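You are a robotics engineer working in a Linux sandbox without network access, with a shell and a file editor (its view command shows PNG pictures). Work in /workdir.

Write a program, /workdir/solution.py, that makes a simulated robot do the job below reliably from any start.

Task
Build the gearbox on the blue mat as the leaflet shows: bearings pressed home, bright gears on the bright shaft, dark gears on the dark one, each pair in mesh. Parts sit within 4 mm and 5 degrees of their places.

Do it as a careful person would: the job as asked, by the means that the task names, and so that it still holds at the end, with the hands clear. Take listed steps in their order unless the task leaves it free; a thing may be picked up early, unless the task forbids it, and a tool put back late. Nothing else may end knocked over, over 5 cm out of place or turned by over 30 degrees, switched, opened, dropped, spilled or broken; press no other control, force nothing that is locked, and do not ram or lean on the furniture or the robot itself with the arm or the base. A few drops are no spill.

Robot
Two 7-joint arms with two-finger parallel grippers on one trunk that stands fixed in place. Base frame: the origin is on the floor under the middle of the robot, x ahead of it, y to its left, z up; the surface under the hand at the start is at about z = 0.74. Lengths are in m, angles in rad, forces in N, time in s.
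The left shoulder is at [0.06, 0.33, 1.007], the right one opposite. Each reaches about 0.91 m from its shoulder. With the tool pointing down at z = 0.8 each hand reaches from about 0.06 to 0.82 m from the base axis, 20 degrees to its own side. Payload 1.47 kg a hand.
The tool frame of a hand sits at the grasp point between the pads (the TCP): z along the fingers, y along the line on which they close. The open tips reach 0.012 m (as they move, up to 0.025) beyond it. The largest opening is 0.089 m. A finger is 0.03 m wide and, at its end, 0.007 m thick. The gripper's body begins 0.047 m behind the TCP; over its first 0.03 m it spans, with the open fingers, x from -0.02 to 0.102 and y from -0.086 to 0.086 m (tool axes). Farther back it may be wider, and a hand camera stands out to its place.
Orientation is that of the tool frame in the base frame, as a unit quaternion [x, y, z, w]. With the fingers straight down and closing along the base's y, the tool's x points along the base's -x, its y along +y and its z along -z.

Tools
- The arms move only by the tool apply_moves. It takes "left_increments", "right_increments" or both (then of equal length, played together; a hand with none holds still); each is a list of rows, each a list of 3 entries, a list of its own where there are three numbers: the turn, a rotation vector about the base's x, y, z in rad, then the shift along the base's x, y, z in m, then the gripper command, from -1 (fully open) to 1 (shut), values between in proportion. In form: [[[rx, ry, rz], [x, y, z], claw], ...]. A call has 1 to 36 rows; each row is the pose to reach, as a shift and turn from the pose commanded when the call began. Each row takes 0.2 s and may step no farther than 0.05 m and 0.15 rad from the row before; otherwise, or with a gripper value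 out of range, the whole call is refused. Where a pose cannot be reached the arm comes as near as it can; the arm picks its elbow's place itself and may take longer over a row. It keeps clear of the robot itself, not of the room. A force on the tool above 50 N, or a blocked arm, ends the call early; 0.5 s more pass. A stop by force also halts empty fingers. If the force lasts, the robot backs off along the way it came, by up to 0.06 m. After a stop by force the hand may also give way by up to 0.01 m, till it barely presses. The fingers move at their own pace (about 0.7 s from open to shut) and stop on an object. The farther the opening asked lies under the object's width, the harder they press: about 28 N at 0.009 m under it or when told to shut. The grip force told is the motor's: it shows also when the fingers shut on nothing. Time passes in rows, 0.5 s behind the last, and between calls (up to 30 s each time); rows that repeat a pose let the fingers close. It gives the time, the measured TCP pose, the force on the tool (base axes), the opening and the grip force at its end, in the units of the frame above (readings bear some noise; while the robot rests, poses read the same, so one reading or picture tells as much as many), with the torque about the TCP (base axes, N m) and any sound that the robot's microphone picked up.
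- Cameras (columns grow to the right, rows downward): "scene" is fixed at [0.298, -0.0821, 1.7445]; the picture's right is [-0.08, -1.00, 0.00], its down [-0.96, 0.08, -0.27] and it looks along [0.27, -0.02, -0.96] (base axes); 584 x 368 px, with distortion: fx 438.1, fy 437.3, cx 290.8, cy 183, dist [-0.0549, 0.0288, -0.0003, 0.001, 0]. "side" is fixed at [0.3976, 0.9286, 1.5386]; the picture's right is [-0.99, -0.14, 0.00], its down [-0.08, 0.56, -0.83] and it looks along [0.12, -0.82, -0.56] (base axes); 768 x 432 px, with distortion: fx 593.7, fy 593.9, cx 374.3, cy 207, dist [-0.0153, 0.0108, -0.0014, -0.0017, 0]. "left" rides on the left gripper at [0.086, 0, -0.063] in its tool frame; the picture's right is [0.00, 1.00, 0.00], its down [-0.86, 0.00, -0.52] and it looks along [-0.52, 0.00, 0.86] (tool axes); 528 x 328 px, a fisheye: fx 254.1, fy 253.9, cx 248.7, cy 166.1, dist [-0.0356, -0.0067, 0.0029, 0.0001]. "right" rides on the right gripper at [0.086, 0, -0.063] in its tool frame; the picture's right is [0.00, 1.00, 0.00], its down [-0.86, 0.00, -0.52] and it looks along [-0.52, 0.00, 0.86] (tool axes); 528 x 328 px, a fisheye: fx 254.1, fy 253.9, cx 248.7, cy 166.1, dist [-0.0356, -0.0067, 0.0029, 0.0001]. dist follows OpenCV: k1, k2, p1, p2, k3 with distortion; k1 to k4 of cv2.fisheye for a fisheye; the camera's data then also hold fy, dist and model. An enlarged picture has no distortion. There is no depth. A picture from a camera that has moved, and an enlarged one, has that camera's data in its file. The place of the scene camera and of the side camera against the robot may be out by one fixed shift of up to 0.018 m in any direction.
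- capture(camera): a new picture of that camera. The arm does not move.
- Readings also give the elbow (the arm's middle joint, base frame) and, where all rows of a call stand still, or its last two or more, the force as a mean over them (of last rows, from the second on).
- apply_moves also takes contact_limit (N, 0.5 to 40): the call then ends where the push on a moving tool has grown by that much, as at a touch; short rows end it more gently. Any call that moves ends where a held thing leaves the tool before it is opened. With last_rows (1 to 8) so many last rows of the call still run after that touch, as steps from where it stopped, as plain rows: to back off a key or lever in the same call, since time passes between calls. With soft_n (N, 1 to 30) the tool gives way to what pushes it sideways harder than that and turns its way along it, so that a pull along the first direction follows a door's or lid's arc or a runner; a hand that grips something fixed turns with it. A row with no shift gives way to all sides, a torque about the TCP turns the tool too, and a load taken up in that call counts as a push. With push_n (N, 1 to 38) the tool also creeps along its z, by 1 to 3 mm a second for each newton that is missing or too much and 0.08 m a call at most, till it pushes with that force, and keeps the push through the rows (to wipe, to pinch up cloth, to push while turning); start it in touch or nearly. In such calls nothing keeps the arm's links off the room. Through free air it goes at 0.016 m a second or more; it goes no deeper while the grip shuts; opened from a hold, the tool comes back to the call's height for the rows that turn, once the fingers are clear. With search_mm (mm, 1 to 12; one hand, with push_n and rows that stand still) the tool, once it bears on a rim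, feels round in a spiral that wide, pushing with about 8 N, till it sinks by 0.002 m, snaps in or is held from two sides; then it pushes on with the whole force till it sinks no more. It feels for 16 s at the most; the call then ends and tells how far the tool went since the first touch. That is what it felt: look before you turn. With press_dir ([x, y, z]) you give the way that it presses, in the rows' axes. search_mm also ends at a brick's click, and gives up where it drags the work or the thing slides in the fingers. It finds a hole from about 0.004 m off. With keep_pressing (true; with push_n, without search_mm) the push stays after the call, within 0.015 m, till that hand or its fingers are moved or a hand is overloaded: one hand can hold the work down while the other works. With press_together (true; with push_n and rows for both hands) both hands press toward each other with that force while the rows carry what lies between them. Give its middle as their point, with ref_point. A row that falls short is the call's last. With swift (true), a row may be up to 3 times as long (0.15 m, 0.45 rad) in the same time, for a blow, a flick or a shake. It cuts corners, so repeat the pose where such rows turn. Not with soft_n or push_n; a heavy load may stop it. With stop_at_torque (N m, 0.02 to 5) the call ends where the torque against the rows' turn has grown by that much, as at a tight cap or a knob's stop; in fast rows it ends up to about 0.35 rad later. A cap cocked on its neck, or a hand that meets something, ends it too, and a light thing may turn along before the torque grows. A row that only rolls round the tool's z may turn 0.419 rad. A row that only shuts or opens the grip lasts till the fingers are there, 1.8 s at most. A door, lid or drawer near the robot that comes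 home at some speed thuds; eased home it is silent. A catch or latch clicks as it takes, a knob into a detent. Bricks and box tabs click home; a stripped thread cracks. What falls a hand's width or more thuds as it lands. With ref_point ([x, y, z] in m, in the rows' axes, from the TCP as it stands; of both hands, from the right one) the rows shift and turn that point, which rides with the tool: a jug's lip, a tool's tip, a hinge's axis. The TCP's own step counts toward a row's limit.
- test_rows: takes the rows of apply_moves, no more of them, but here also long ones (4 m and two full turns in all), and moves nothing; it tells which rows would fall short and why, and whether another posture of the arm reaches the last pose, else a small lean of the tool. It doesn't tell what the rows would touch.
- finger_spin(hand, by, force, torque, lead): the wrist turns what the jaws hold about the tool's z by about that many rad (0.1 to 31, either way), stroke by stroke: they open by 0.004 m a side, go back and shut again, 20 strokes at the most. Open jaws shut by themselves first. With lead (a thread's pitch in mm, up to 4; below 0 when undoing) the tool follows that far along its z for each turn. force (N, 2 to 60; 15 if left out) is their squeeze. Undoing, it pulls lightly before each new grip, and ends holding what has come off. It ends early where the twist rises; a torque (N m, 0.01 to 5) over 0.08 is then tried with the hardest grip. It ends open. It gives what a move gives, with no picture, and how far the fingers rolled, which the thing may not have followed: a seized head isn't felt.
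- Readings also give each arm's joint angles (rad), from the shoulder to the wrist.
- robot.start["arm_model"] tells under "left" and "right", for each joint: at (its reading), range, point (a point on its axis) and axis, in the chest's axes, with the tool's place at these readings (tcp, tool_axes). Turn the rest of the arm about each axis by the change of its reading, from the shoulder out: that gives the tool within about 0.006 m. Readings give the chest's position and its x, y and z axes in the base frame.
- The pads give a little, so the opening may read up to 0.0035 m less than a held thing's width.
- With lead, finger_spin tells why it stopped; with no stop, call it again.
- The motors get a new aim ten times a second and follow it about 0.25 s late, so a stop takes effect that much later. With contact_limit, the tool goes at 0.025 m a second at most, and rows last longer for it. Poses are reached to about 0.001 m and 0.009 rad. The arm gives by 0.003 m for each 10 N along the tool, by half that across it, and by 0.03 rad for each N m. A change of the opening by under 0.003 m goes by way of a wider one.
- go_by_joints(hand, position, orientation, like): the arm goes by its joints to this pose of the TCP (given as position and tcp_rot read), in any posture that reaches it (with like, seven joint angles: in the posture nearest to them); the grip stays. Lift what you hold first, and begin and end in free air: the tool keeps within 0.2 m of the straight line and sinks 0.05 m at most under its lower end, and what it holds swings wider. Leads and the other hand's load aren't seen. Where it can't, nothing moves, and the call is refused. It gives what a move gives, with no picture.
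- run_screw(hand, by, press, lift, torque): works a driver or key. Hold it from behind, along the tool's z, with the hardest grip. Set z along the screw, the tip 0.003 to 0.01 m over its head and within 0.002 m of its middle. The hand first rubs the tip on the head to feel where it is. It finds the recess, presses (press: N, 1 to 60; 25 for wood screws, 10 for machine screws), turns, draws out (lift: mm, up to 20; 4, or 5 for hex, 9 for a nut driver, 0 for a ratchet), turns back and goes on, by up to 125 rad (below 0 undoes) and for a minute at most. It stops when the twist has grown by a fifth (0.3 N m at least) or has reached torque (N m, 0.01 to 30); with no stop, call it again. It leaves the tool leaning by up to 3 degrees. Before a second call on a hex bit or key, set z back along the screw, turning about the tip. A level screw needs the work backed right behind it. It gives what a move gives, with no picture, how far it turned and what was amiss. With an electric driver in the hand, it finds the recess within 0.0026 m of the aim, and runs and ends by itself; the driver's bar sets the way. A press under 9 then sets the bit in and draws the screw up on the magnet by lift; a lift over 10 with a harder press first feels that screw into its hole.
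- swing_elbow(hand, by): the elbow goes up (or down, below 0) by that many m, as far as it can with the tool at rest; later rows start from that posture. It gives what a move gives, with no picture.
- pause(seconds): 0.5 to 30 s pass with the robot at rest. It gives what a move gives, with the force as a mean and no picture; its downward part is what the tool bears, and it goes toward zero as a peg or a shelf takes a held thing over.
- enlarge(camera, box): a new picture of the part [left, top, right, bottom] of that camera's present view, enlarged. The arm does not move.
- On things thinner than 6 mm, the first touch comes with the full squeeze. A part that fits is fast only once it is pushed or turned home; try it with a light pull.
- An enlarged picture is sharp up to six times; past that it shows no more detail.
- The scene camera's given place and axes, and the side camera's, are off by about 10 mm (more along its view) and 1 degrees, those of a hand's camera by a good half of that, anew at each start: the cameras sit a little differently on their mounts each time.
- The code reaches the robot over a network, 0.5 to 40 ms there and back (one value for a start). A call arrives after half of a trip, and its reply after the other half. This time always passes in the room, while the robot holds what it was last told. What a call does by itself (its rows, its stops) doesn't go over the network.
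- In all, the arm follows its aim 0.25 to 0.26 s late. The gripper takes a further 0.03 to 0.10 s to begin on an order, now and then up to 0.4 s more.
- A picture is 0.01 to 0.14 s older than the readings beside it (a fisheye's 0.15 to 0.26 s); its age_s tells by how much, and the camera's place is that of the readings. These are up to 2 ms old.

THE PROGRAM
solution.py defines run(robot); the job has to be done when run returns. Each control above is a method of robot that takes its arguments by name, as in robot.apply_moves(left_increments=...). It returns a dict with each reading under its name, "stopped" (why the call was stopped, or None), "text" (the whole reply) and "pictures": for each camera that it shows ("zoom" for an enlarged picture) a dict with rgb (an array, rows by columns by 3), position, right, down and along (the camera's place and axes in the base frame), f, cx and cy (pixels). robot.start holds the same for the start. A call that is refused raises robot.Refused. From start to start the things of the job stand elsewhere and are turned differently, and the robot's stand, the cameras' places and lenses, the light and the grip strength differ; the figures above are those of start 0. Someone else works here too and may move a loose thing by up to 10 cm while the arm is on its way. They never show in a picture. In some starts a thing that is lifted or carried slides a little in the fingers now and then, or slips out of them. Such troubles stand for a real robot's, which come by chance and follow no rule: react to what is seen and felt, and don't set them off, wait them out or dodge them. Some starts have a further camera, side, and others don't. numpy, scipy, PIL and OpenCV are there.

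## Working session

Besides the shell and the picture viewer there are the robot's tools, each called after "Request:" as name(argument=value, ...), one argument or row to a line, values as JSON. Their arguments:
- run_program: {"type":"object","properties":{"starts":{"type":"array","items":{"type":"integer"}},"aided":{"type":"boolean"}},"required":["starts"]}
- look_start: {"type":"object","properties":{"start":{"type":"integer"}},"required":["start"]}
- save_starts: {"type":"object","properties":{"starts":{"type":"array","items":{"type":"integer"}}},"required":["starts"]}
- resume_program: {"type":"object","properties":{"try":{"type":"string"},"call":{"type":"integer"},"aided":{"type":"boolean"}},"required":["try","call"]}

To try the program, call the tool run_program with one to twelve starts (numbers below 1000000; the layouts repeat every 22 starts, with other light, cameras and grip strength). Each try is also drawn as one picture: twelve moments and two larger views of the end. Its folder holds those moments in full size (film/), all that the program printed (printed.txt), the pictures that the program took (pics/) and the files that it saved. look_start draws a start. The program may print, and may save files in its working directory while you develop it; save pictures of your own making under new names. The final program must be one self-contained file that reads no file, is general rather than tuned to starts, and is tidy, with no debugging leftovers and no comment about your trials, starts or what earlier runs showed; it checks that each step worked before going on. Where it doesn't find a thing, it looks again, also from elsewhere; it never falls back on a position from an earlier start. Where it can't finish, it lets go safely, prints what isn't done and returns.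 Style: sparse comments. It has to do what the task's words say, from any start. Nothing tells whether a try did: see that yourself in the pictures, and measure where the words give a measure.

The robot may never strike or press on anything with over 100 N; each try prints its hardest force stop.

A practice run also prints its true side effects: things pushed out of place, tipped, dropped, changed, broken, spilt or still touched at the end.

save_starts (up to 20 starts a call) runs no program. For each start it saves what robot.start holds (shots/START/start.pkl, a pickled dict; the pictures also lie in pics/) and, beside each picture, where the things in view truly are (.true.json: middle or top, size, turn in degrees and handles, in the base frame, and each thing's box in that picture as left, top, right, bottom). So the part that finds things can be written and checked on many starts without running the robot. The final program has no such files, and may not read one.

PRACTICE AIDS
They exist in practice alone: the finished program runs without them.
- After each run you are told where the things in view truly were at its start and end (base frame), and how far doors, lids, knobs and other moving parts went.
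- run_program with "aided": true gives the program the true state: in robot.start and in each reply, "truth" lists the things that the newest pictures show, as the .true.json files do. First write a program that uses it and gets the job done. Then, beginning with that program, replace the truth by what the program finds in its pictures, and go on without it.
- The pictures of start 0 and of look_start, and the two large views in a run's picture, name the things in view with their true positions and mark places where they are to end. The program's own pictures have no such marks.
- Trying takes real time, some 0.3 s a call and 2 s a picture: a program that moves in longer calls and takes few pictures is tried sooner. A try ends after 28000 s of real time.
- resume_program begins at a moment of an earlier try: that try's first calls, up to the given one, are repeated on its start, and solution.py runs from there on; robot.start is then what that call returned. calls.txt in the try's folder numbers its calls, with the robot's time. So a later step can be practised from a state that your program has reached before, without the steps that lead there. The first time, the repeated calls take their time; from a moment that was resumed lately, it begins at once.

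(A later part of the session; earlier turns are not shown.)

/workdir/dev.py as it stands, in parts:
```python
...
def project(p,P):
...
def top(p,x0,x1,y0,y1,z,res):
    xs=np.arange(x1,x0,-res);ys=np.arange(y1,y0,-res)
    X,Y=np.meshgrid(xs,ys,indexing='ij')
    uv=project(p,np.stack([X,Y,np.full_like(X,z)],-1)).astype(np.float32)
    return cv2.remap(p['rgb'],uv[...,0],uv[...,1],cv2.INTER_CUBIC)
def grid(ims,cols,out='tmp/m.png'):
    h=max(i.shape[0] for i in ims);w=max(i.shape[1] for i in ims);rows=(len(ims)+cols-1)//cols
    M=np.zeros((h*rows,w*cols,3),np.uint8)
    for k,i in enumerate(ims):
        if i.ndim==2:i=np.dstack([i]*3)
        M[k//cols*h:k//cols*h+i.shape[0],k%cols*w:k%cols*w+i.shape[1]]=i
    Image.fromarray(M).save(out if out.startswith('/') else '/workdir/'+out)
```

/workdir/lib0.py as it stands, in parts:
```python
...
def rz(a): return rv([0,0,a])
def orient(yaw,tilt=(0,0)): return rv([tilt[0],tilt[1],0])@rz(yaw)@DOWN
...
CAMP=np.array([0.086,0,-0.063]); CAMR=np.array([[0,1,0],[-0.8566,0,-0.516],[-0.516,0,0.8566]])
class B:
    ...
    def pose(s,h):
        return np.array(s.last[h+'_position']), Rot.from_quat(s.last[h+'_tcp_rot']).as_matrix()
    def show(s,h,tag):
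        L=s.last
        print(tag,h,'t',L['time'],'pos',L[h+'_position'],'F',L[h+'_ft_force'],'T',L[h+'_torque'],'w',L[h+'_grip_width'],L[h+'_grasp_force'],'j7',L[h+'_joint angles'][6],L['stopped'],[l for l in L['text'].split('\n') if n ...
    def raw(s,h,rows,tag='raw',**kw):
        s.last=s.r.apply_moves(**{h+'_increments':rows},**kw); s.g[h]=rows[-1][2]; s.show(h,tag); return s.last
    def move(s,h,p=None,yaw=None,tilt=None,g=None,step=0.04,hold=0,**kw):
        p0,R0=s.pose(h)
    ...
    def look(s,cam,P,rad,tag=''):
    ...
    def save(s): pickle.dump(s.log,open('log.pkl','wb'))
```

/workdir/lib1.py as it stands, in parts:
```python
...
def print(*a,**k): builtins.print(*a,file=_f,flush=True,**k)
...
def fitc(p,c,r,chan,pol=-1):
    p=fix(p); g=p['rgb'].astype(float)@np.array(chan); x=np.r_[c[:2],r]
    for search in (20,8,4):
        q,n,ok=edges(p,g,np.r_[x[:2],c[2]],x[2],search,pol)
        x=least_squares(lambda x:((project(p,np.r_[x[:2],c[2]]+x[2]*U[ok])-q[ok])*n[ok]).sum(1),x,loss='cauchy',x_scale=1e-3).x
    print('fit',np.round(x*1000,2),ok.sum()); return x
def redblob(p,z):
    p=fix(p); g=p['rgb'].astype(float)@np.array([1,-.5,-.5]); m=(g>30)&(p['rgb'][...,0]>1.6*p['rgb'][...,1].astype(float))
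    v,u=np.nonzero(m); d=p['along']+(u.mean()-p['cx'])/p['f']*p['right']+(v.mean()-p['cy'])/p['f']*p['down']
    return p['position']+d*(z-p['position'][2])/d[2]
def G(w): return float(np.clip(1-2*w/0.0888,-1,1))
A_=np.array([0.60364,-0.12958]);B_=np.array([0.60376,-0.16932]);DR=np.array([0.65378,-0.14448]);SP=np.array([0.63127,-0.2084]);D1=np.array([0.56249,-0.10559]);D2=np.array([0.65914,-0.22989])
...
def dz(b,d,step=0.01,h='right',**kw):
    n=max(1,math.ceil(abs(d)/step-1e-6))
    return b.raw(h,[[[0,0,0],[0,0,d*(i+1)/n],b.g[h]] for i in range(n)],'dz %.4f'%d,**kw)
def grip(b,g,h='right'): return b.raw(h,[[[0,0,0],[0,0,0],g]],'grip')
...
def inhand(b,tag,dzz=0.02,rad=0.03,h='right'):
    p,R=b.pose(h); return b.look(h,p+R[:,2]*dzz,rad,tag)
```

View /workdir/tmp/m.png

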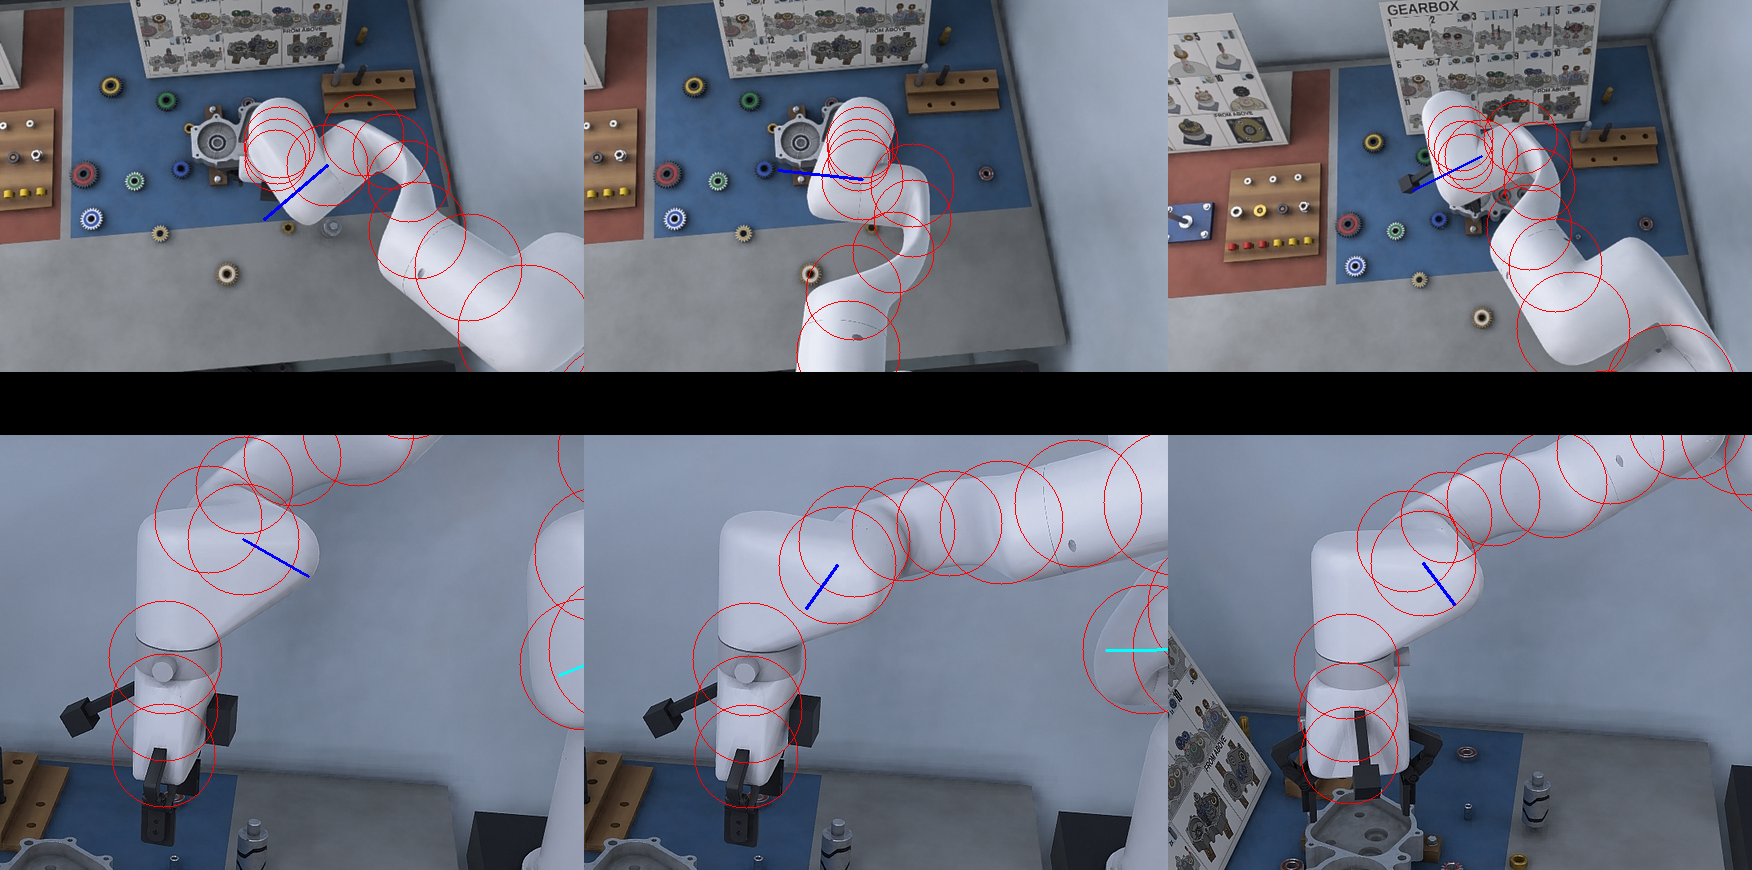

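```bash
cd /workdir; python3 - <<'EOF'
from dev import *
from scipy.spatial.transform import Rotation as Rot
L=pickle.load(open('runs/005_start0/log.pkl','rb'))
he=np.array([0.0022,-0.0008,0.00134,-0.0064,0.0038,-0.0039])
def fix(p,he=he,dc=(-0.3,-0.5)):
    q=dict(p); A=np.array([p['right'],p['down'],p['along']])
    q['position']=p['position']+A.T@he[:3]
    q['right'],q['down'],q['along']=Rot.from_rotvec(he[3:6]).as_matrix().T@A
    q['cx']=p['cx']+dc[0];q['cy']=p['cy']+dc[1]
    return q
ims=[]
for i in (35,37,39):
    e=L[i];p=fix(e['pic']);t,R=e['pose']['right']
    ys=np.arange(-0.05,0.05,0.0002);zs=np.arange(-0.035,0.035,0.0002)
    Z,Y=np.meshgrid(zs,ys,indexing='ij')
    P=t+np.stack([0*Z+0.015,Y,Z],-1)@R.T
    uv=project(p,P).astype(np.float32); im=cv2.remap(p['rgb'],uv[...,0],uv[...,1],cv2.INTER_CUBIC)
    im=np.clip((im/255.)**0.45*300,0,255).astype(np.uint8)
    for y in np.arange(-0.05,0.05,0.005):
        for z in np.arange(-0.035,0.035,0.005):
            im[int(round((z+0.035)/0.0002)),int(round((y+0.05)/0.0002))]=(255,0,0); cv2.circle(im,(int(round((y+0.05)/0.0002)),int(round((z+0.035)/0.0002))),2 if abs(y)<1e-6 or abs(z)<1e-6 else 1,(255,0,0),-1)
    ims.append(im); print(e['w'], R.T@(e['pic']['position']-t), np.array([e['pic'][k] for k in ('right','down','along')])@R)
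grid(ims,3)
H,he2,dc=pickle.load(open('tmp/ba2.pkl','rb'))
L2=L[:21]
st=np.stack([top(fix(L[i]['pic']),0.53,0.73,-0.26,0.0,0.794,0.00025) for i in (0,1,3,4,6,7,9,10,15,16)]).astype(float)
st[st.sum(-1)==0]=np.nan
im=np.nan_to_num(np.nanmedian(st,0)).astype(np.uint8)
A=H[11,:2]
for x in np.arange(-0.07,0.13,0.01):
    for y in np.arange(-0.13,0.13,0.01):
        u=(0.0-(A[1]+y))/0.00025;v=(0.73-A[0]-x)/0.00025
        cv2.circle(im,(int(round(u)),int(round(v))),2 if min(abs(x),abs(y))<1e-6 else 1,(255,0,0),-1)
grid([im],1,'tmp/m2.png'); print(A,(0.0-A[1])/0.00025,(0.73-A[0])/0.00025)
EOF
```

```text
Traceback (most recent call last):
  File "<stdin>", line 21, in <module>
IndexError: index 350 is out of bounds for axis 0 with size 350
```

View /workdir/tmp/m.png

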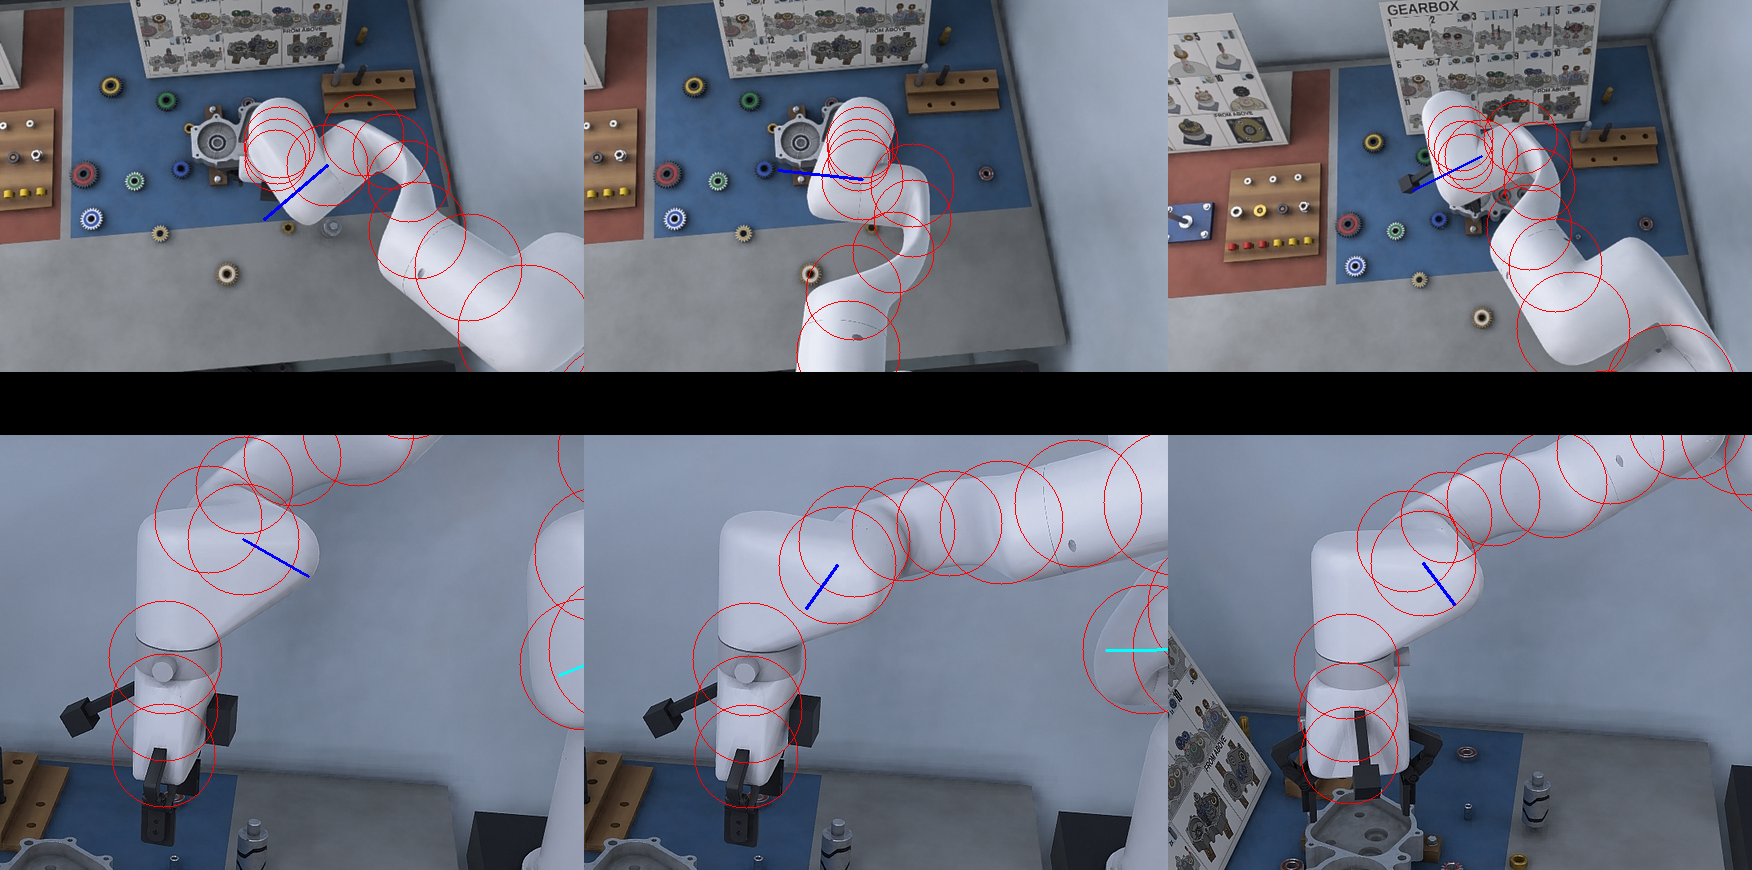

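View /workdir/tmp/m2.png

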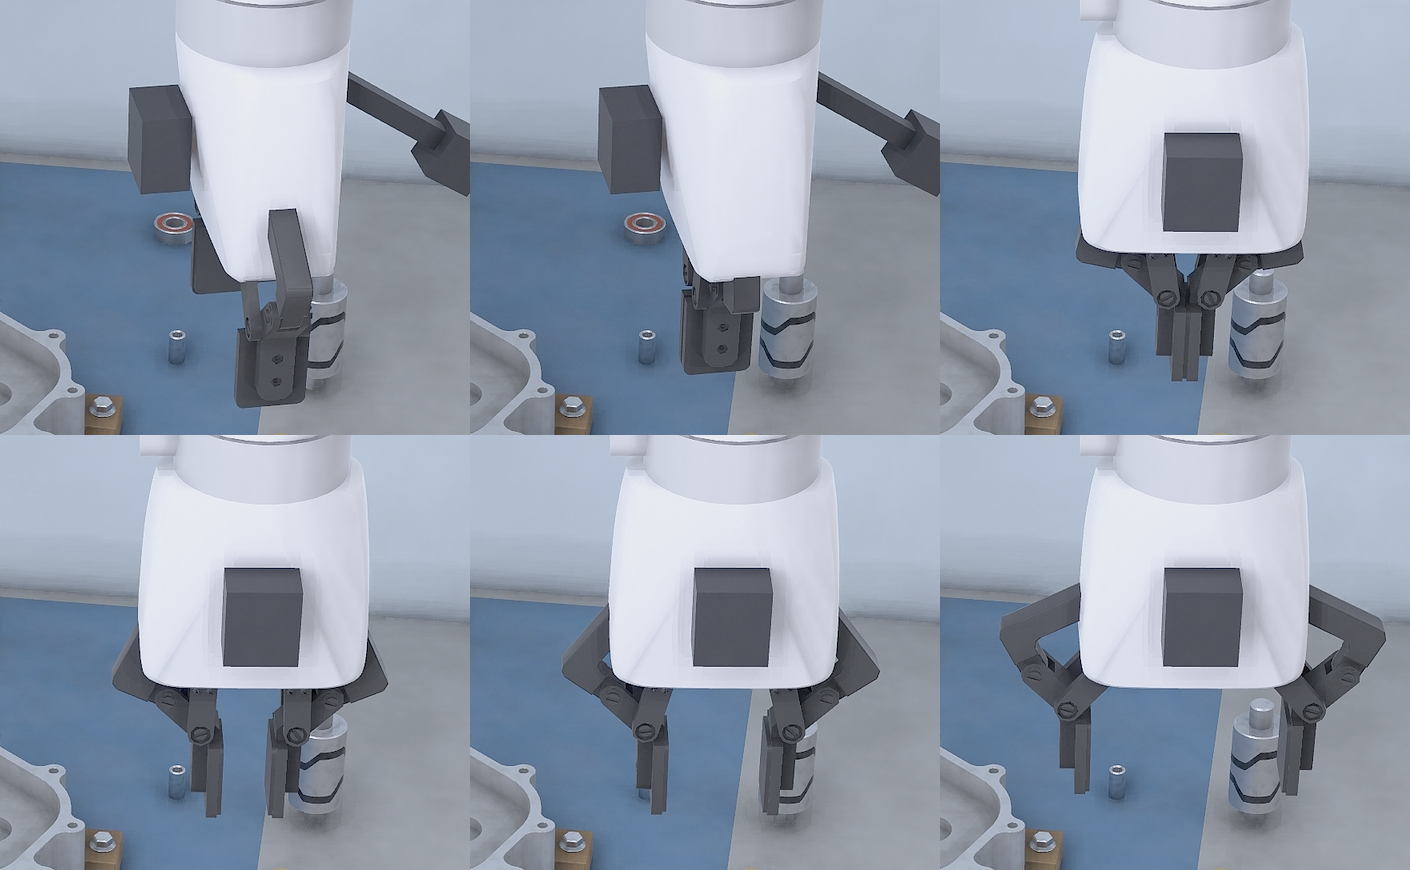

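```bash
cd /workdir; cat > meas1.py <<'EOF'
from dev import *
from scipy.spatial.transform import Rotation as Rot
L=pickle.load(open('runs/005_start0/log.pkl','rb'))
he=np.array([0.0022,-0.0008,0.00134,-0.0064,0.0038,-0.0039])
def fix(p,he=he,dc=(-0.3,-0.5)):
    q=dict(p); A=np.array([p['right'],p['down'],p['along']])
    q['position']=p['position']+A.T@he[:3]
    q['right'],q['down'],q['along']=Rot.from_rotvec(he[3:6]).as_matrix().T@A
    q['cx']=p['cx']+dc[0];q['cy']=p['cy']+dc[1]
    return q
ims=[]
for i in (35,37):
    e=L[i];p=fix(e['pic']);t,R=e['pose']['right']
    ys=np.arange(-0.04,0.04,0.0002);zs=np.arange(-0.035,0.035,0.0002)
    Z,Y=np.meshgrid(zs,ys,indexing='ij')
    P=t+np.stack([0*Z+0.015,Y,Z],-1)@R.T
    uv=project(p,P).astype(np.float32); im=cv2.remap(p['rgb'],uv[...,0],uv[...,1],cv2.INTER_CUBIC)
    im=np.clip((im/255.)**0.45*300,0,255).astype(np.uint8)
    for y in np.arange(-0.04,0.04,0.005):
        for z in np.arange(-0.035,0.035,0.005):
            cv2.circle(im,(int(round((y+0.04)/0.0002)),int(round((z+0.035)/0.0002))),2 if abs(y)<1e-6 or abs(z)<1e-6 else 1,(255,0,0),-1)
    ims.append(im)
print(e['w'], R.T@(e['pic']['position']-t), np.array([e['pic'][k] for k in ('right','down','along')])@R)
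H,he2,dc=pickle.load(open('tmp/ba2.pkl','rb'))
st=np.stack([top(fix(L[i]['pic']),0.53,0.73,-0.26,0.0,0.794,0.00025) for i in (0,1,3,4,6,7,9,10,15,16)]).astype(float)
st[st.sum(-1)==0]=np.nan
im=np.nan_to_num(np.nanmedian(st,0)).astype(np.uint8)
A=H[11,:2]
for x in np.arange(-0.07,0.13,0.01):
    for y in np.arange(-0.13,0.13,0.01):
        u=(0.0-(A[1]+y))/0.00025;v=(0.73-A[0]-x)/0.00025
        cv2.circle(im,(int(round(u)),int(round(v))),2 if min(abs(x),abs(y))<1e-6 else 1,(255,0,0),-1)
f=np.vstack(ims); M=np.zeros((800,im.shape[1]+400,3),np.uint8); M[:800,:im.shape[1]]=im[:800]; M[:f.shape[0],im.shape[1]:]=f[:,:400]
grid([M],1); print(A,(0.0-A[1])/0.00025,(0.73-A[0])/0.00025)
EOF
python3 meas1.py 2>&1 | grep -v -i warn
```

```text
  im=np.nan_to_num(np.nanmedian(st,0)).astype(np.uint8)
{'left': 0.0888, 'right': 0.022} [ 8.55660709e-02  6.40527908e-05 -6.31348034e-02] [[ 8.73779589e-04  1.00003340e+00 -8.85710901e-04]
 [-8.56077589e-01  2.04906341e-04 -5.16974487e-01]
 [-5.16929922e-01  1.18560542e-03  8.56004147e-01]]
[ 0.60363714 -0.12958414] 518.3365536823509 505.4514216405197
```

View /workdir/tmp/m.png

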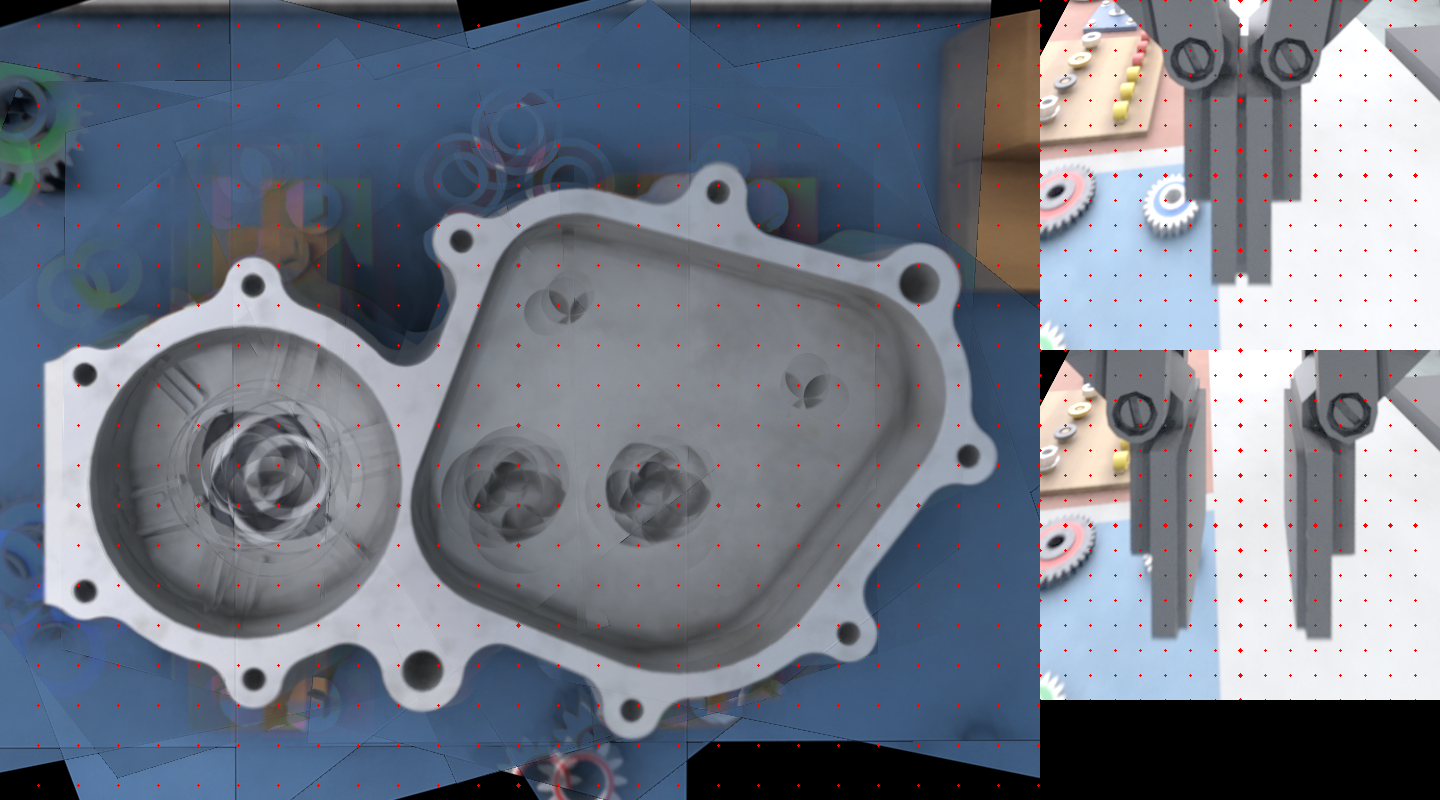

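```bash
cd /workdir
mkdir -p src; cat > src/kin.py <<'EOF'
class Kinematics:
    """One arm's joints, from robot.start["arm_model"]; works on batches of postures."""

    def __init__(self, model, chest, chest_axes):
        self.at = np.array(model["at"])
        self.range = np.array(model["range"])
        self.axes = unit(np.array(model["axis"]) @ chest_axes)
        self.points = np.array(model["point"]) @ chest_axes + chest
        self.tcp = np.array(model["tcp"]) @ chest_axes + chest
        self.tool = (np.array(model["tool_axes"]) @ chest_axes).T
        shoulder, elbow, wrist = self.points[[0, 3, 5]]
        z = self.tool[:, 2]
        self.upper, self.fore = norm(elbow - shoulder), norm(wrist - elbow)
        self.upper_bend = math.acos(abs(self.axes[2] @ unit(elbow - shoulder)))
        self.fore_bend = math.acos(abs(self.axes[4] @ unit(wrist - elbow)))
        self.hand = (self.tcp - wrist) @ z
        side = self.tcp - wrist - self.hand * z
        self.offset = norm(side)
        own = self._axes(wrist[None], z, unit(side)[None])[0][0]
        self.signs = np.sign((own * self.axes).sum(-1))
        self.zero = self._angles(self.axes, self.tool[:, 0])

    def _axes(self, wrist, z, radial):
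        line = wrist - self.points[0]
        span = norm(line)[:, None]
        line = line / span
        cos_s = (self.upper ** 2 + span ** 2 - self.fore ** 2) / (2 * self.upper * span)
        cos_w = (self.fore ** 2 + span ** 2 - self.upper ** 2) / (2 * self.fore * span)
        at_shoulder = np.arccos(np.clip(cos_s, -1, 1)) + self.upper_bend
        at_wrist = np.arccos(np.clip(cos_w, -1, 1)) + self.fore_bend
        out, down = (line * radial).sum(-1, keepdims=True), (line @ z)[:, None]
        ratio = np.cos(at_wrist) / np.hypot(out, down)
        pitch = np.arctan2(down, out) + np.arccos(np.clip(ratio, -1, 1))
        fore = np.cos(pitch) * radial + np.sin(pitch) * z
        below = unit(fore - (fore * line).sum(-1, keepdims=True) * line)
        upper = np.cos(at_shoulder) * line - np.sin(at_shoulder) * below
        one = np.ones_like(line)
        axes = [one * UP, unit(np.cross(UP, upper)), upper, np.cross(line, below), fore, np.cross(z, radial), one * z]
        possible = (span[:, 0] < self.upper + self.fore - 0.006) & (abs(ratio[:, 0]) < 0.995)
        return np.stack(axes, 1), possible

    @staticmethod
    def _angles(axes, tool_x):
        edge = np.ones_like(axes[..., :1, :])
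        before = np.concatenate([edge * [1, 0, 0], axes[..., :-1, :]], -2)
        after = np.concatenate([axes[..., 1:, :], edge * tool_x], -2)
        return np.arctan2((np.cross(before, after) * axes).sum(-1), (before * after).sum(-1))

    def postures(self, position, rotation, swings=np.arange(-1.0, 0.81, 0.1)):
        """Elbow-up joint angles that reach a pose, and the wrist's swing for each."""
        z = rotation[:, 2]
        heading = position - self.hand * z - self.points[0]
        heading = math.atan2(heading[1], heading[0]) + swings
        radial = unit(np.cross(z, np.stack([-np.sin(heading), np.cos(heading), 0 * heading], -1)))
        axes, possible = self._axes(position - self.hand * z - self.offset * radial, z, radial)
        axes = axes[possible] * self.signs[:, None]
        axes = np.concatenate([axes, axes * np.array([1, -1, 1, 1, 1, 1, 1])[:, None]])
        middle = self.range.mean(1)
        joints = middle + wrap(self.at + self._angles(axes, rotation[:, 0]) - self.zero - middle)
        within = ((joints > self.range[:, 0] + 0.12) & (joints < self.range[:, 1] - 0.12)).all(1)
        return joints[within], np.tile(swings[possible], 2)[within]

    def forward(self, joints):
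        """Tool positions and rotations, and the centres of the balls that cover the links."""
        turn, shift = np.tile(np.eye(3), (len(joints), 1, 1)), np.zeros((len(joints), 3))
        points, axes = [], []
        for axis, point, sign, angle in zip(self.axes, self.points, self.signs, (joints - self.at).T):
            points.append(turn @ point + shift)
            axes.append(turn @ axis * sign)
            step = Rotation.from_rotvec(angle[:, None] * axis).as_matrix()
            shift = shift + np.einsum("nij,nj->ni", turn, point - step @ point)
            turn = turn @ step
        shoulder, elbow, wrist, flange = points[0], points[3], points[5], points[6]
        upper, hinge, fore, fork, z = axes[2:]
        balls = [shoulder + 0.19 * upper, elbow - 0.055 * hinge, elbow + 0.04 * hinge, wrist - 0.27 * fore,
                 wrist - 0.17 * fore, wrist - 0.09 * fore + 0.045 * fork, wrist - 0.04 * fore + 0.055 * fork,
                 wrist + 0.055 * fork, wrist - 0.015 * fork, flange - 0.1 * z, flange - 0.05 * z, flange]
        return turn @ self.tcp + shift, turn @ self.tool, np.stack(balls, 1)


LINK_RADII = np.array([0.065, 0.07, 0.065, 0.06, 0.052, 0.042, 0.042, 0.044, 0.05, 0.045, 0.045, 0.047])
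EOF
cat > src/util.py <<'EOF'
UP = np.array([0.0, 0.0, 1.0])
DOWN = np.diag([-1.0, 1.0, -1.0])


def norm(v):
    return np.linalg.norm(v, axis=-1)


def unit(v):
    return v / (norm(v)[..., None] + 1e-12)


def wrap(angle, period=2 * math.pi):
    return (angle + period / 2) % period - period / 2


def turn_of(rotvec):
    return Rotation.from_rotvec(rotvec).as_matrix()


def heading(angle):
    return np.stack([np.cos(angle), np.sin(angle), 0 * np.asarray(angle)], -1)


def hand_rotation(yaw, pitch=0.0, roll=0.0):
    """Fingers down, the hand camera looking along yaw; pitch leans the fingers that way."""
    return turn_of([0, 0, yaw]) @ turn_of([0, -pitch, 0]) @ turn_of([roll, 0, 0]) @ DOWN
EOF
python3 - <<'EOF'
import numpy as np, math, pickle
from scipy.spatial.transform import Rotation
exec(open('src/util.py').read()); exec(open('src/kin.py').read())
am=pickle.load(open('runs/007_start0/am.pkl','rb'))
np.set_printoptions(precision=3,suppress=True,linewidth=150)
for h in ('right','left'):
    K=Kinematics(am[h],np.array([0,0,1.007]),np.eye(3)); print(K.signs,K.upper,K.fore,K.hand,K.offset)
    for p,R in (([0.5,-0.15 if h=='right' else 0.15,0.9],hand_rotation(3)),([0.886,-0.42 if h=='right' else 0.2,0.77],hand_rotation(0.1,0.6))):
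        q,s=K.postures(np.array(p),R); P,RR,b=K.forward(q); print(len(q),s[:20],abs(P-p).max(),abs(RR-R).max()); print(q[:1]); print(b[len(q)//2,[1,2,7,8]])
EOF
```

```text
[ 1. -1.  1.  1.  1. -1.  1.] 0.2976486183404854 0.35115130641932685 0.2468070899999999 0.07609599815278922
33 [-0.8 -0.7 -0.6 -0.5 -0.4 -0.3 -0.2 -0.1  0.1  0.2  0.3  0.4  0.5  0.6  0.7  0.8 -0.8 -0.7 -0.6 -0.5] 0.0002339755826703538 9.532850958826611e-05
[[-1.49  -1.274  1.364  2.023  1.214  1.619 -0.27 ]]
[[ 0.079 -0.066  1.154]
 [ 0.096 -0.038  1.066]
 [ 0.408 -0.17   1.147]
 [ 0.436 -0.106  1.147]]
7 [-0.  -0.5 -0.4 -0.3 -0.2 -0.1 -0. ] 0.00012450445078732164 0.00010255559146547799
[[ 2.867 -1.318 -2.812  0.796 -0.232  0.477  2.934]]
[[ 0.348 -0.416  1.039]
 [ 0.359 -0.322  1.033]
 [ 0.673 -0.456  0.921]
 [ 0.692 -0.391  0.939]]
[-1. -1. -1.  1. -1. -1. -1.] 0.29771352001546714 0.3512636331873825 0.24678760000000013 0.07595105609802132
33 [-0.8 -0.7 -0.6 -0.5 -0.4 -0.3 -0.2 -0.1  0.1  0.2  0.3  0.4  0.5  0.6  0.7  0.8 -0.8 -0.7 -0.6 -0.5] 9.078867219830533e-05 0.00011055911342693416
[[ 2.267 -1.274 -1.364  2.023 -1.214  1.619  1.047]]
[[0.258 0.505 1.154]
 [0.291 0.513 1.066]
 [0.421 0.2   1.147]
 [0.486 0.226 1.147]]
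3 [-0.1 -0.2 -0.1] 0.0001457401814287662 7.305860410207476e-05
[[-2.855 -1.368  2.861  0.682  0.095  0.537 -2.8  ]]
[[0.34  0.216 1.012]
 [0.359 0.309 1.023]
 [0.674 0.16  0.922]
 [0.691 0.226 0.938]]
```

```bash
cd /workdir; python3 - <<'EOF'
s=open('lib0.py').read()
a=s.index("    def show("); b=s.index("    def raw(")
s=s[:a]+'''    def show(s,h,tag):
        L=s.last
        extra=[l[:60] for l in L['text'].split('\\n') if not l.startswith(('time','left','right','chest','hardest','stops so','stopped'))]
        print(tag.split('err')[0],np.round(np.array(L[h+'_position'])*1000,1).tolist(),'F',L[h+'_ft_force'],'w%.1f'%(L[h+'_grip_width']*1000),L[h+'_grasp_force'],(L['stopped'] or '')[30:60],*extra)
'''+s[b:]
open('lib0.py','w').write(s)
EOF
cat > lib2.py <<'EOF'
Rotation=Rot
def gj(b,h,p,yaw,pitch=0,psi=-0.45):
    st=b.r.start
    if 'arm_model' in st: pickle.dump(st['arm_model'],open('am.pkl','wb')); am=st['arm_model']
    else: am=AM
    K=Kinematics(am[h],np.array([0,0,1.007]),np.eye(3)); R=hand_rotation(yaw,pitch)
    q,s=K.postures(np.array(p,float),R); q0=np.array(b.last[h+'_joint angles'])
    i=np.argmin(abs(s-psi)*5+abs(q-q0).sum(1)*0.3)
    b.last=b.r.go_by_joints(hand=h,position=[float(x) for x in p],orientation=list(Rot.from_matrix(R).as_quat()),like=list(q[i])); b.yaw[h]=yaw; b.tilt[h]=rz(yaw)[:2,1]*-pitch; b.show(h,'gj')
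def gview(b,h,P,yaw,dist,ang,**k):
    d=rz(yaw)@np.array([np.sin(ang),0,-np.cos(ang)]); gj(b,h,np.array(P)-d*dist-orient(yaw)@CAMP,yaw,**k)
def push(b,step,fmax,n=20,h='right'):
    out=[]
    for i in range(n):
        b.last=b.r.apply_moves(right_increments=[[[0,0,0],[0,0,-step],b.g[h]]]*3); L=b.last
        out.append('%.1f:%.0f(%.0f,%.0f)%s'%(L[h+'_position'][2]*1000,L[h+'_ft_force'][2],*L[h+'_ft_force'][:2],''.join(l[:40] for l in L['text'].split('\n') if not l.startswith(('time','left','right','chest','hardest','stops so')))))
        if L[h+'_ft_force'][2]>fmax: break
    print('push',*out); b.raw(h,[[[0,0,0],[0,0,L[h+'_ft_force'][2]*0.0004],b.g[h]]],'relax')
def pick(b,xy,z,yaw,w,h='right',top=0.86,psi=-0.45):
    grip(b,G(w),h); gj(b,h,[*xy,top],yaw,psi=psi); b.move(h,[*xy,z+0.02],yaw,(0,0)); b.move(h,[*xy,z],yaw,(0,0)); b.move(h,[*xy,z],yaw,(0,0)); grip(b,1,h); b.move(h,[*xy,top])
def over(b,xy,z,yaw,top=0.9):
    gj(b,'right',[*xy,top],yaw,psi=-0.2); b.move('right',[*xy,z],yaw,(0,0)); b.move('right',[*xy,z],yaw,(0,0))
EOF
python3 -c "
import pickle;print('AM=',pickle.load(open('/workdir/runs/007_start0/am.pkl','rb')))" >> lib2.py
cat > e5.py <<'EOF'
def run(robot):
    b=B(robot); h='right'
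    b.move('left',[0.30,0.45,1.05])
    for xy,yaw,S,yaw2 in (((0.52292,-0.42846),4.71,B_,4.71),(None,4.71,A_,4.71)):
        if xy is None:
            P=np.array([0.705,-0.13,0.748]); gview(b,h,P,4.0,0.18,0.1); p=b.look(h,P,0.03,'bearing'); P=redblob(p,0.748); p=b.look(h,P,0.022,'bearing'); xy=fitc(p,P,0.012,[1,-.5,-.5])[:2]; yaw=3.14
        pick(b,xy,0.7685,yaw,0.036,psi=-0.7); inhand(b,'held')
        over(b,S,0.812,yaw2); inhand(b,'above')
        dz(b,-0.02,0.002,contact_limit=4); push(b,0.001,12); inhand(b,'pushed')
        grip(b,G(0.034)); dz(b,0.03); inhand(b,'released',0.05)
        grip(b,G(0.012)); dz(b,-0.035,0.003,contact_limit=4); push(b,0.0015,38,n=22)
        dz(b,0.03); dz(b,0.03); inhand(b,'pressed',0.08)
    for xy,z,S in (((0.722,-0.361),0.837,B_),((0.724,-0.315),0.847,A_)):
        b.move(h,[*b.pose(h)[0][:2],0.92]); pick(b,xy,z+0.002,3.14,0.022,top=0.93); inhand(b,'shaft',0.05,0.06); b.look('side',b.pose(h)[0]-[0,0,0.045],0.06,'side')
        over(b,S,z+0.042,3.14+1.57,top=0.95); inhand(b,'above',0.09,0.03)
        dz(b,-0.03,0.002,contact_limit=4); push(b,0.0015,25); inhand(b,'touch',0.07,0.05)
        grip(b,G(0.024)); dz(b,0.05); inhand(b,'released',0.09,0.06)
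    b.save()
EOF
cat lib0.py lib1.py src/util.py src/kin.py lib2.py e5.py > solution.py
```

```text
(no output)
```

Request:
run_program(
  starts=[0],
  aided=true,
)

```text
start 0: the program ran to its end; ended at 192 s after 177 calls; force stops 0; side effects: none; picture: runs/008_start0/film.png
truly, at the start (base frame, m): long bright shaft middle [0.724, -0.315, 0.796], turned -92.0 degrees; dark shaft middle [0.722, -0.361, 0.791], turned -92.0 degrees; short yellow-plated spindle middle [0.824, -0.385, 0.771], turned -159.0 degrees; shift drum middle [0.421, -0.263, 0.782], turned 140.0 degrees; bronze thrust collar middle [0.656, -0.006, 0.744], turned 32.0 degrees; bronze thrust collar middle [0.435, -0.187, 0.744], turned -73.0 degrees; hollow dowel middle [0.505, -0.277, 0.75], turned 101.0 degrees; bright red-ringed gear middle [0.511, -0.155, 0.746], turned 157.0 degrees; dark red-ringed gear middle [0.576, 0.212, 0.746], turned 47.0 degrees; bright yellow-ringed gear middle [0.444, 0.063, 0.746], turned 79.0 degrees; dark yellow-ringed gear middle [0.765, 0.156, 0.746], turned 63.0 degrees; bright green-ringed gear middle [0.552, 0.11, 0.746], turned 88.0 degrees; dark green-ringed gear middle [0.722, 0.039, 0.746], turned -107.0 degrees; bright blue-ringed gear middle [0.483, 0.196, 0.746], turned 162.0 degrees; dark blue-ringed gear middle [0.571, 0.016, 0.746], turned -3.0 degrees; white-ringed kick pinion middle [0.356, -0.061, 0.746], turned 1.0 degrees
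truly, at the end (base frame, m): long bright shaft middle [0.604, -0.13, 0.813], turned -11.0 degrees; dark shaft middle [0.604, -0.17, 0.808], turned -3.0 degrees; short yellow-plated spindle middle [0.824, -0.385, 0.771], turned -159.0 degrees; shift drum middle [0.421, -0.263, 0.782], turned 140.0 degrees; bronze thrust collar middle [0.656, -0.006, 0.744], turned 32.0 degrees; bronze thrust collar middle [0.435, -0.187, 0.744], turned -73.0 degrees; hollow dowel middle [0.505, -0.277, 0.75], turned 101.0 degrees; bright red-ringed gear middle [0.511, -0.155, 0.746], turned 157.0 degrees; dark red-ringed gear middle [0.576, 0.212, 0.746], turned 47.0 degrees; bright yellow-ringed gear middle [0.444, 0.063, 0.746], turned 79.0 degrees; dark yellow-ringed gear middle [0.765, 0.156, 0.746], turned 63.0 degrees; bright green-ringed gear middle [0.552, 0.11, 0.746], turned 88.0 degrees; dark green-ringed gear middle [0.722, 0.039, 0.746], turned -107.0 degrees; bright blue-ringed gear middle [0.483, 0.196, 0.746], turned 162.0 degrees; dark blue-ringed gear middle [0.571, 0.016, 0.746], turned -3.0 degrees; white-ringed kick pinion middle [0.356, -0.061, 0.746], turned 1.0 degrees
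```

```bash
cd /workdir; D=$(ls -d runs/* | tail -1); echo $D; grep -v -e ^snap -e ^move -e ^gj $D/log.txt
```

```text
runs/008_start0
grip [484.2, -373.7, 1017.0] F [-0.2, 0.3, 0.1] w36.3 0.0 
grip [523.0, -428.3, 768.6] F [0.1, 1.4, 1.0] w27.4 27.6 
dz -0.0200 [603.8, -169.1, 803.1] F [-0.7, -0.2, 0.8] w27.4 27.7  the force on the tool changed
push 803.1:2(0,0) 803.1:5(-2,-0) 803.1:6(-3,-1) 803.1:8(-4,-2) 803.1:11(-5,-0) 803.1:12(-7,-1) 803.1:14(-7,-2)
relax [603.9, -169.1, 803.1] F [-1.7, 0.0, 4.1] w27.4 27.9 
grip [603.8, -169.1, 803.1] F [-0.5, -0.2, -1.2] w33.6 0.1 
dz 0.0300 [602.7, -169.4, 831.9] F [-0.4, -0.1, -0.5] w33.6 0.0 
grip [603.5, -169.4, 831.7] F [0.2, 0.1, 0.6] w11.4 0.1 
dz -0.0350 [604.2, -169.1, 807.1] F [-0.1, 0.1, 0.5] w11.4 0.0 : the force on the tool change heard: snap
push 807.1:2(-0,0) 807.1:6(0,0) 807.1:8(-2,-1) 807.1:12(-4,-1) 807.2:12(-4,-1) 807.2:17(-6,-2) 807.1:19(-7,-2) 807.2:21(-6,-2) 807.1:24(-8,-2) 807.2:26(-8,-2) 807.2:29(-10,-3) 807.2:32(-12,-2) 807.2:35(-13,-5) 807.2:37(-13,-3) 807.2:41(-15,-4)
relax [605.4, -169.8, 807.3] F [-2.6, -1.1, 12.3] w11.9 2.5 
dz 0.0300 [602.4, -168.2, 813.1] F [0.5, -0.6, 1.7] w11.7 0.2  the held thing left the tool;
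dz 0.0300 [601.8, -168.0, 841.9] F [0.2, -0.1, -0.4] w11.7 0.2 
fit [ 699.46 -132.03   11.88] 40
grip [661.1, -181.9, 864.2] F [-0.3, -0.5, 0.2] w35.5 0.1 
grip [699.5, -132.8, 768.4] F [-0.2, -1.3, 0.5] w27.5 28.1 
dz -0.0200 [603.7, -128.7, 810.7] F [0.1, -0.8, 0.1] w27.5 27.9  the force on the tool changed
push 810.7:2(-1,1) 810.6:5(-0,-0) 810.6:6(-2,-1) 810.6:8(-2,-1) 810.5:10(-3,-1) 810.5:11(-3,-1) 810.5:14(-5,-1)
relax [603.8, -128.7, 810.7] F [-0.9, -1.1, 3.1] w27.5 27.9 
grip [605.1, -129.2, 810.7] F [2.4, -0.8, 3.7] w33.6 0.0 
dz 0.0300 [603.0, -129.6, 839.0] F [-0.3, -0.2, -0.6] w33.6 0.0 
grip [603.0, -129.5, 839.1] F [0.7, 0.2, 1.0] w11.6 0.1 
dz -0.0350 [604.6, -128.8, 807.2] F [0.3, 0.0, -0.5] w11.6 0.1 : the force on the tool change heard: snap
push 807.2:3(1,0) 807.2:5(-1,-0) 807.2:6(-1,-1) 807.2:10(-3,-0) 807.2:12(-3,-1) 807.1:15(-5,-2) 807.1:19(-7,-1) 807.0:20(-6,-2) 807.0:23(-8,-3) 807.0:26(-8,-3) 807.0:27(-8,-3) 807.0:31(-12,-3) 807.2:32(-12,-5) 807.2:36(-13,-5) 807.2:38(-15,-6) 807.1:41(-15,-5)
relax [605.3, -129.1, 807.2] F [-0.9, -0.3, 0.0] w11.7 0.0  the held thing left the tool;
dz 0.0300 [605.4, -128.7, 837.1] F [0.4, 0.5, 0.3] w11.7 0.0 
dz 0.0300 [605.8, -129.3, 867.1] F [0.0, 1.2, 0.6] w11.7 0.1 
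grip [606.5, -128.8, 920.0] F [0.5, -0.7, -0.1] w21.7 0.1 
grip [722.5, -361.3, 838.4] F [-0.5, -1.5, 0.1] w12.7 27.8 
dz -0.0300 [603.7, -169.6, 855.2] F [0.7, -0.9, 0.2] w12.7 27.9 : the force on the tool change
push 855.2:3(0,1) 855.2:5(0,-1) 855.2:6(-1,-1) 855.2:11(-2,-0) 855.2:14(-4,-2) 855.3:16(-4,-1) 855.0:18(-4,-2) 852.7:18(-5,-1) 851.7:17(-4,-1) 850.9:18(-5,-1) 849.6:18(-5,-1) 847.7:17(-6,-0) 846.1:19(-7,-1) 844.9:18(-7,0) 843.3:20(-6,-1) 842.7:19(-5,-2) 840.8:19(-6,-1) 838.9:20(-6,-0) 838.1:18(-4,-0) 835.6:19(-6,-1)
relax [603.9, -168.7, 835.7] F [1.6, 0.7, 4.8] w12.7 27.8 
grip [603.8, -168.8, 835.6] F [0.5, -0.5, 0.0] w23.9 0.0 
dz 0.0500 [602.4, -168.9, 882.8] F [0.3, 0.5, 1.8] w23.9 0.1 
grip [602.5, -169.3, 919.8] F [-0.4, -0.1, 0.5] w22.4 0.0 
grip [723.7, -314.8, 847.9] F [0.6, 0.9, 0.1] w12.6 28.1 
dz -0.0300 [604.0, -129.7, 865.3] F [-0.5, -0.5, 0.3] w12.6 28.0 : the force on the tool change
push 865.3:2(2,-1) 865.3:7(-0,-1) 865.3:9(-2,-0) 865.3:10(-1,-1) 865.3:11(-2,-1) 865.3:14(-3,-2) 865.1:17(-4,-2) 865.0:19(-5,-1) 862.5:17(-3,-0) 862.5:19(-5,-1) 859.8:18(-5,-1) 859.1:19(-4,-1) 856.9:18(-5,-1) 856.2:18(-5,-1) 854.0:19(-5,-1) 852.4:20(-5,-1) 851.2:18(-6,-1) 848.5:18(-5,0) 848.5:18(-5,-0) 845.5:17(-4,-1)
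relax [604.2, -128.7, 845.5] F [2.4, 0.3, 4.5] w12.6 27.7 
grip [603.7, -128.7, 845.4] F [-1.0, -0.4, -0.2] w23.8 0.0 
dz 0.0500 [603.3, -129.7, 892.1] F [-0.6, 0.1, 0.9] w23.8 0.1 
```

```bash
cd /workdir
python3 - <<'EOF'
from dev import *
L=pickle.load(open('runs/008_start0/log.pkl','rb'))
print([(i,e['tag']) for i,e in enumerate(L)])
grid([cv2.resize(L[i]['pic']['rgb'][:,120:648] if L[i]['cam']=='side' else L[i]['pic']['rgb'],None,fx=0.7,fy=0.7,interpolation=cv2.INTER_AREA) for i in (0,1,3,6,12,13,14,21)],4)
EOF
```

```text
[(0, 'held'), (1, 'above'), (2, 'pushed'), (3, 'released'), (4, 'pressed'), (5, 'bearing'), (6, 'bearing'), (7, 'held'), (8, 'above'), (9, 'pushed'), (10, 'released'), (11, 'pressed'), (12, 'shaft'), (13, 'side'), (14, 'above'), (15, 'touch'), (16, 'released'), (17, 'shaft'), (18, 'side'), (19, 'above'), (20, 'touch'), (21, 'released')]
```

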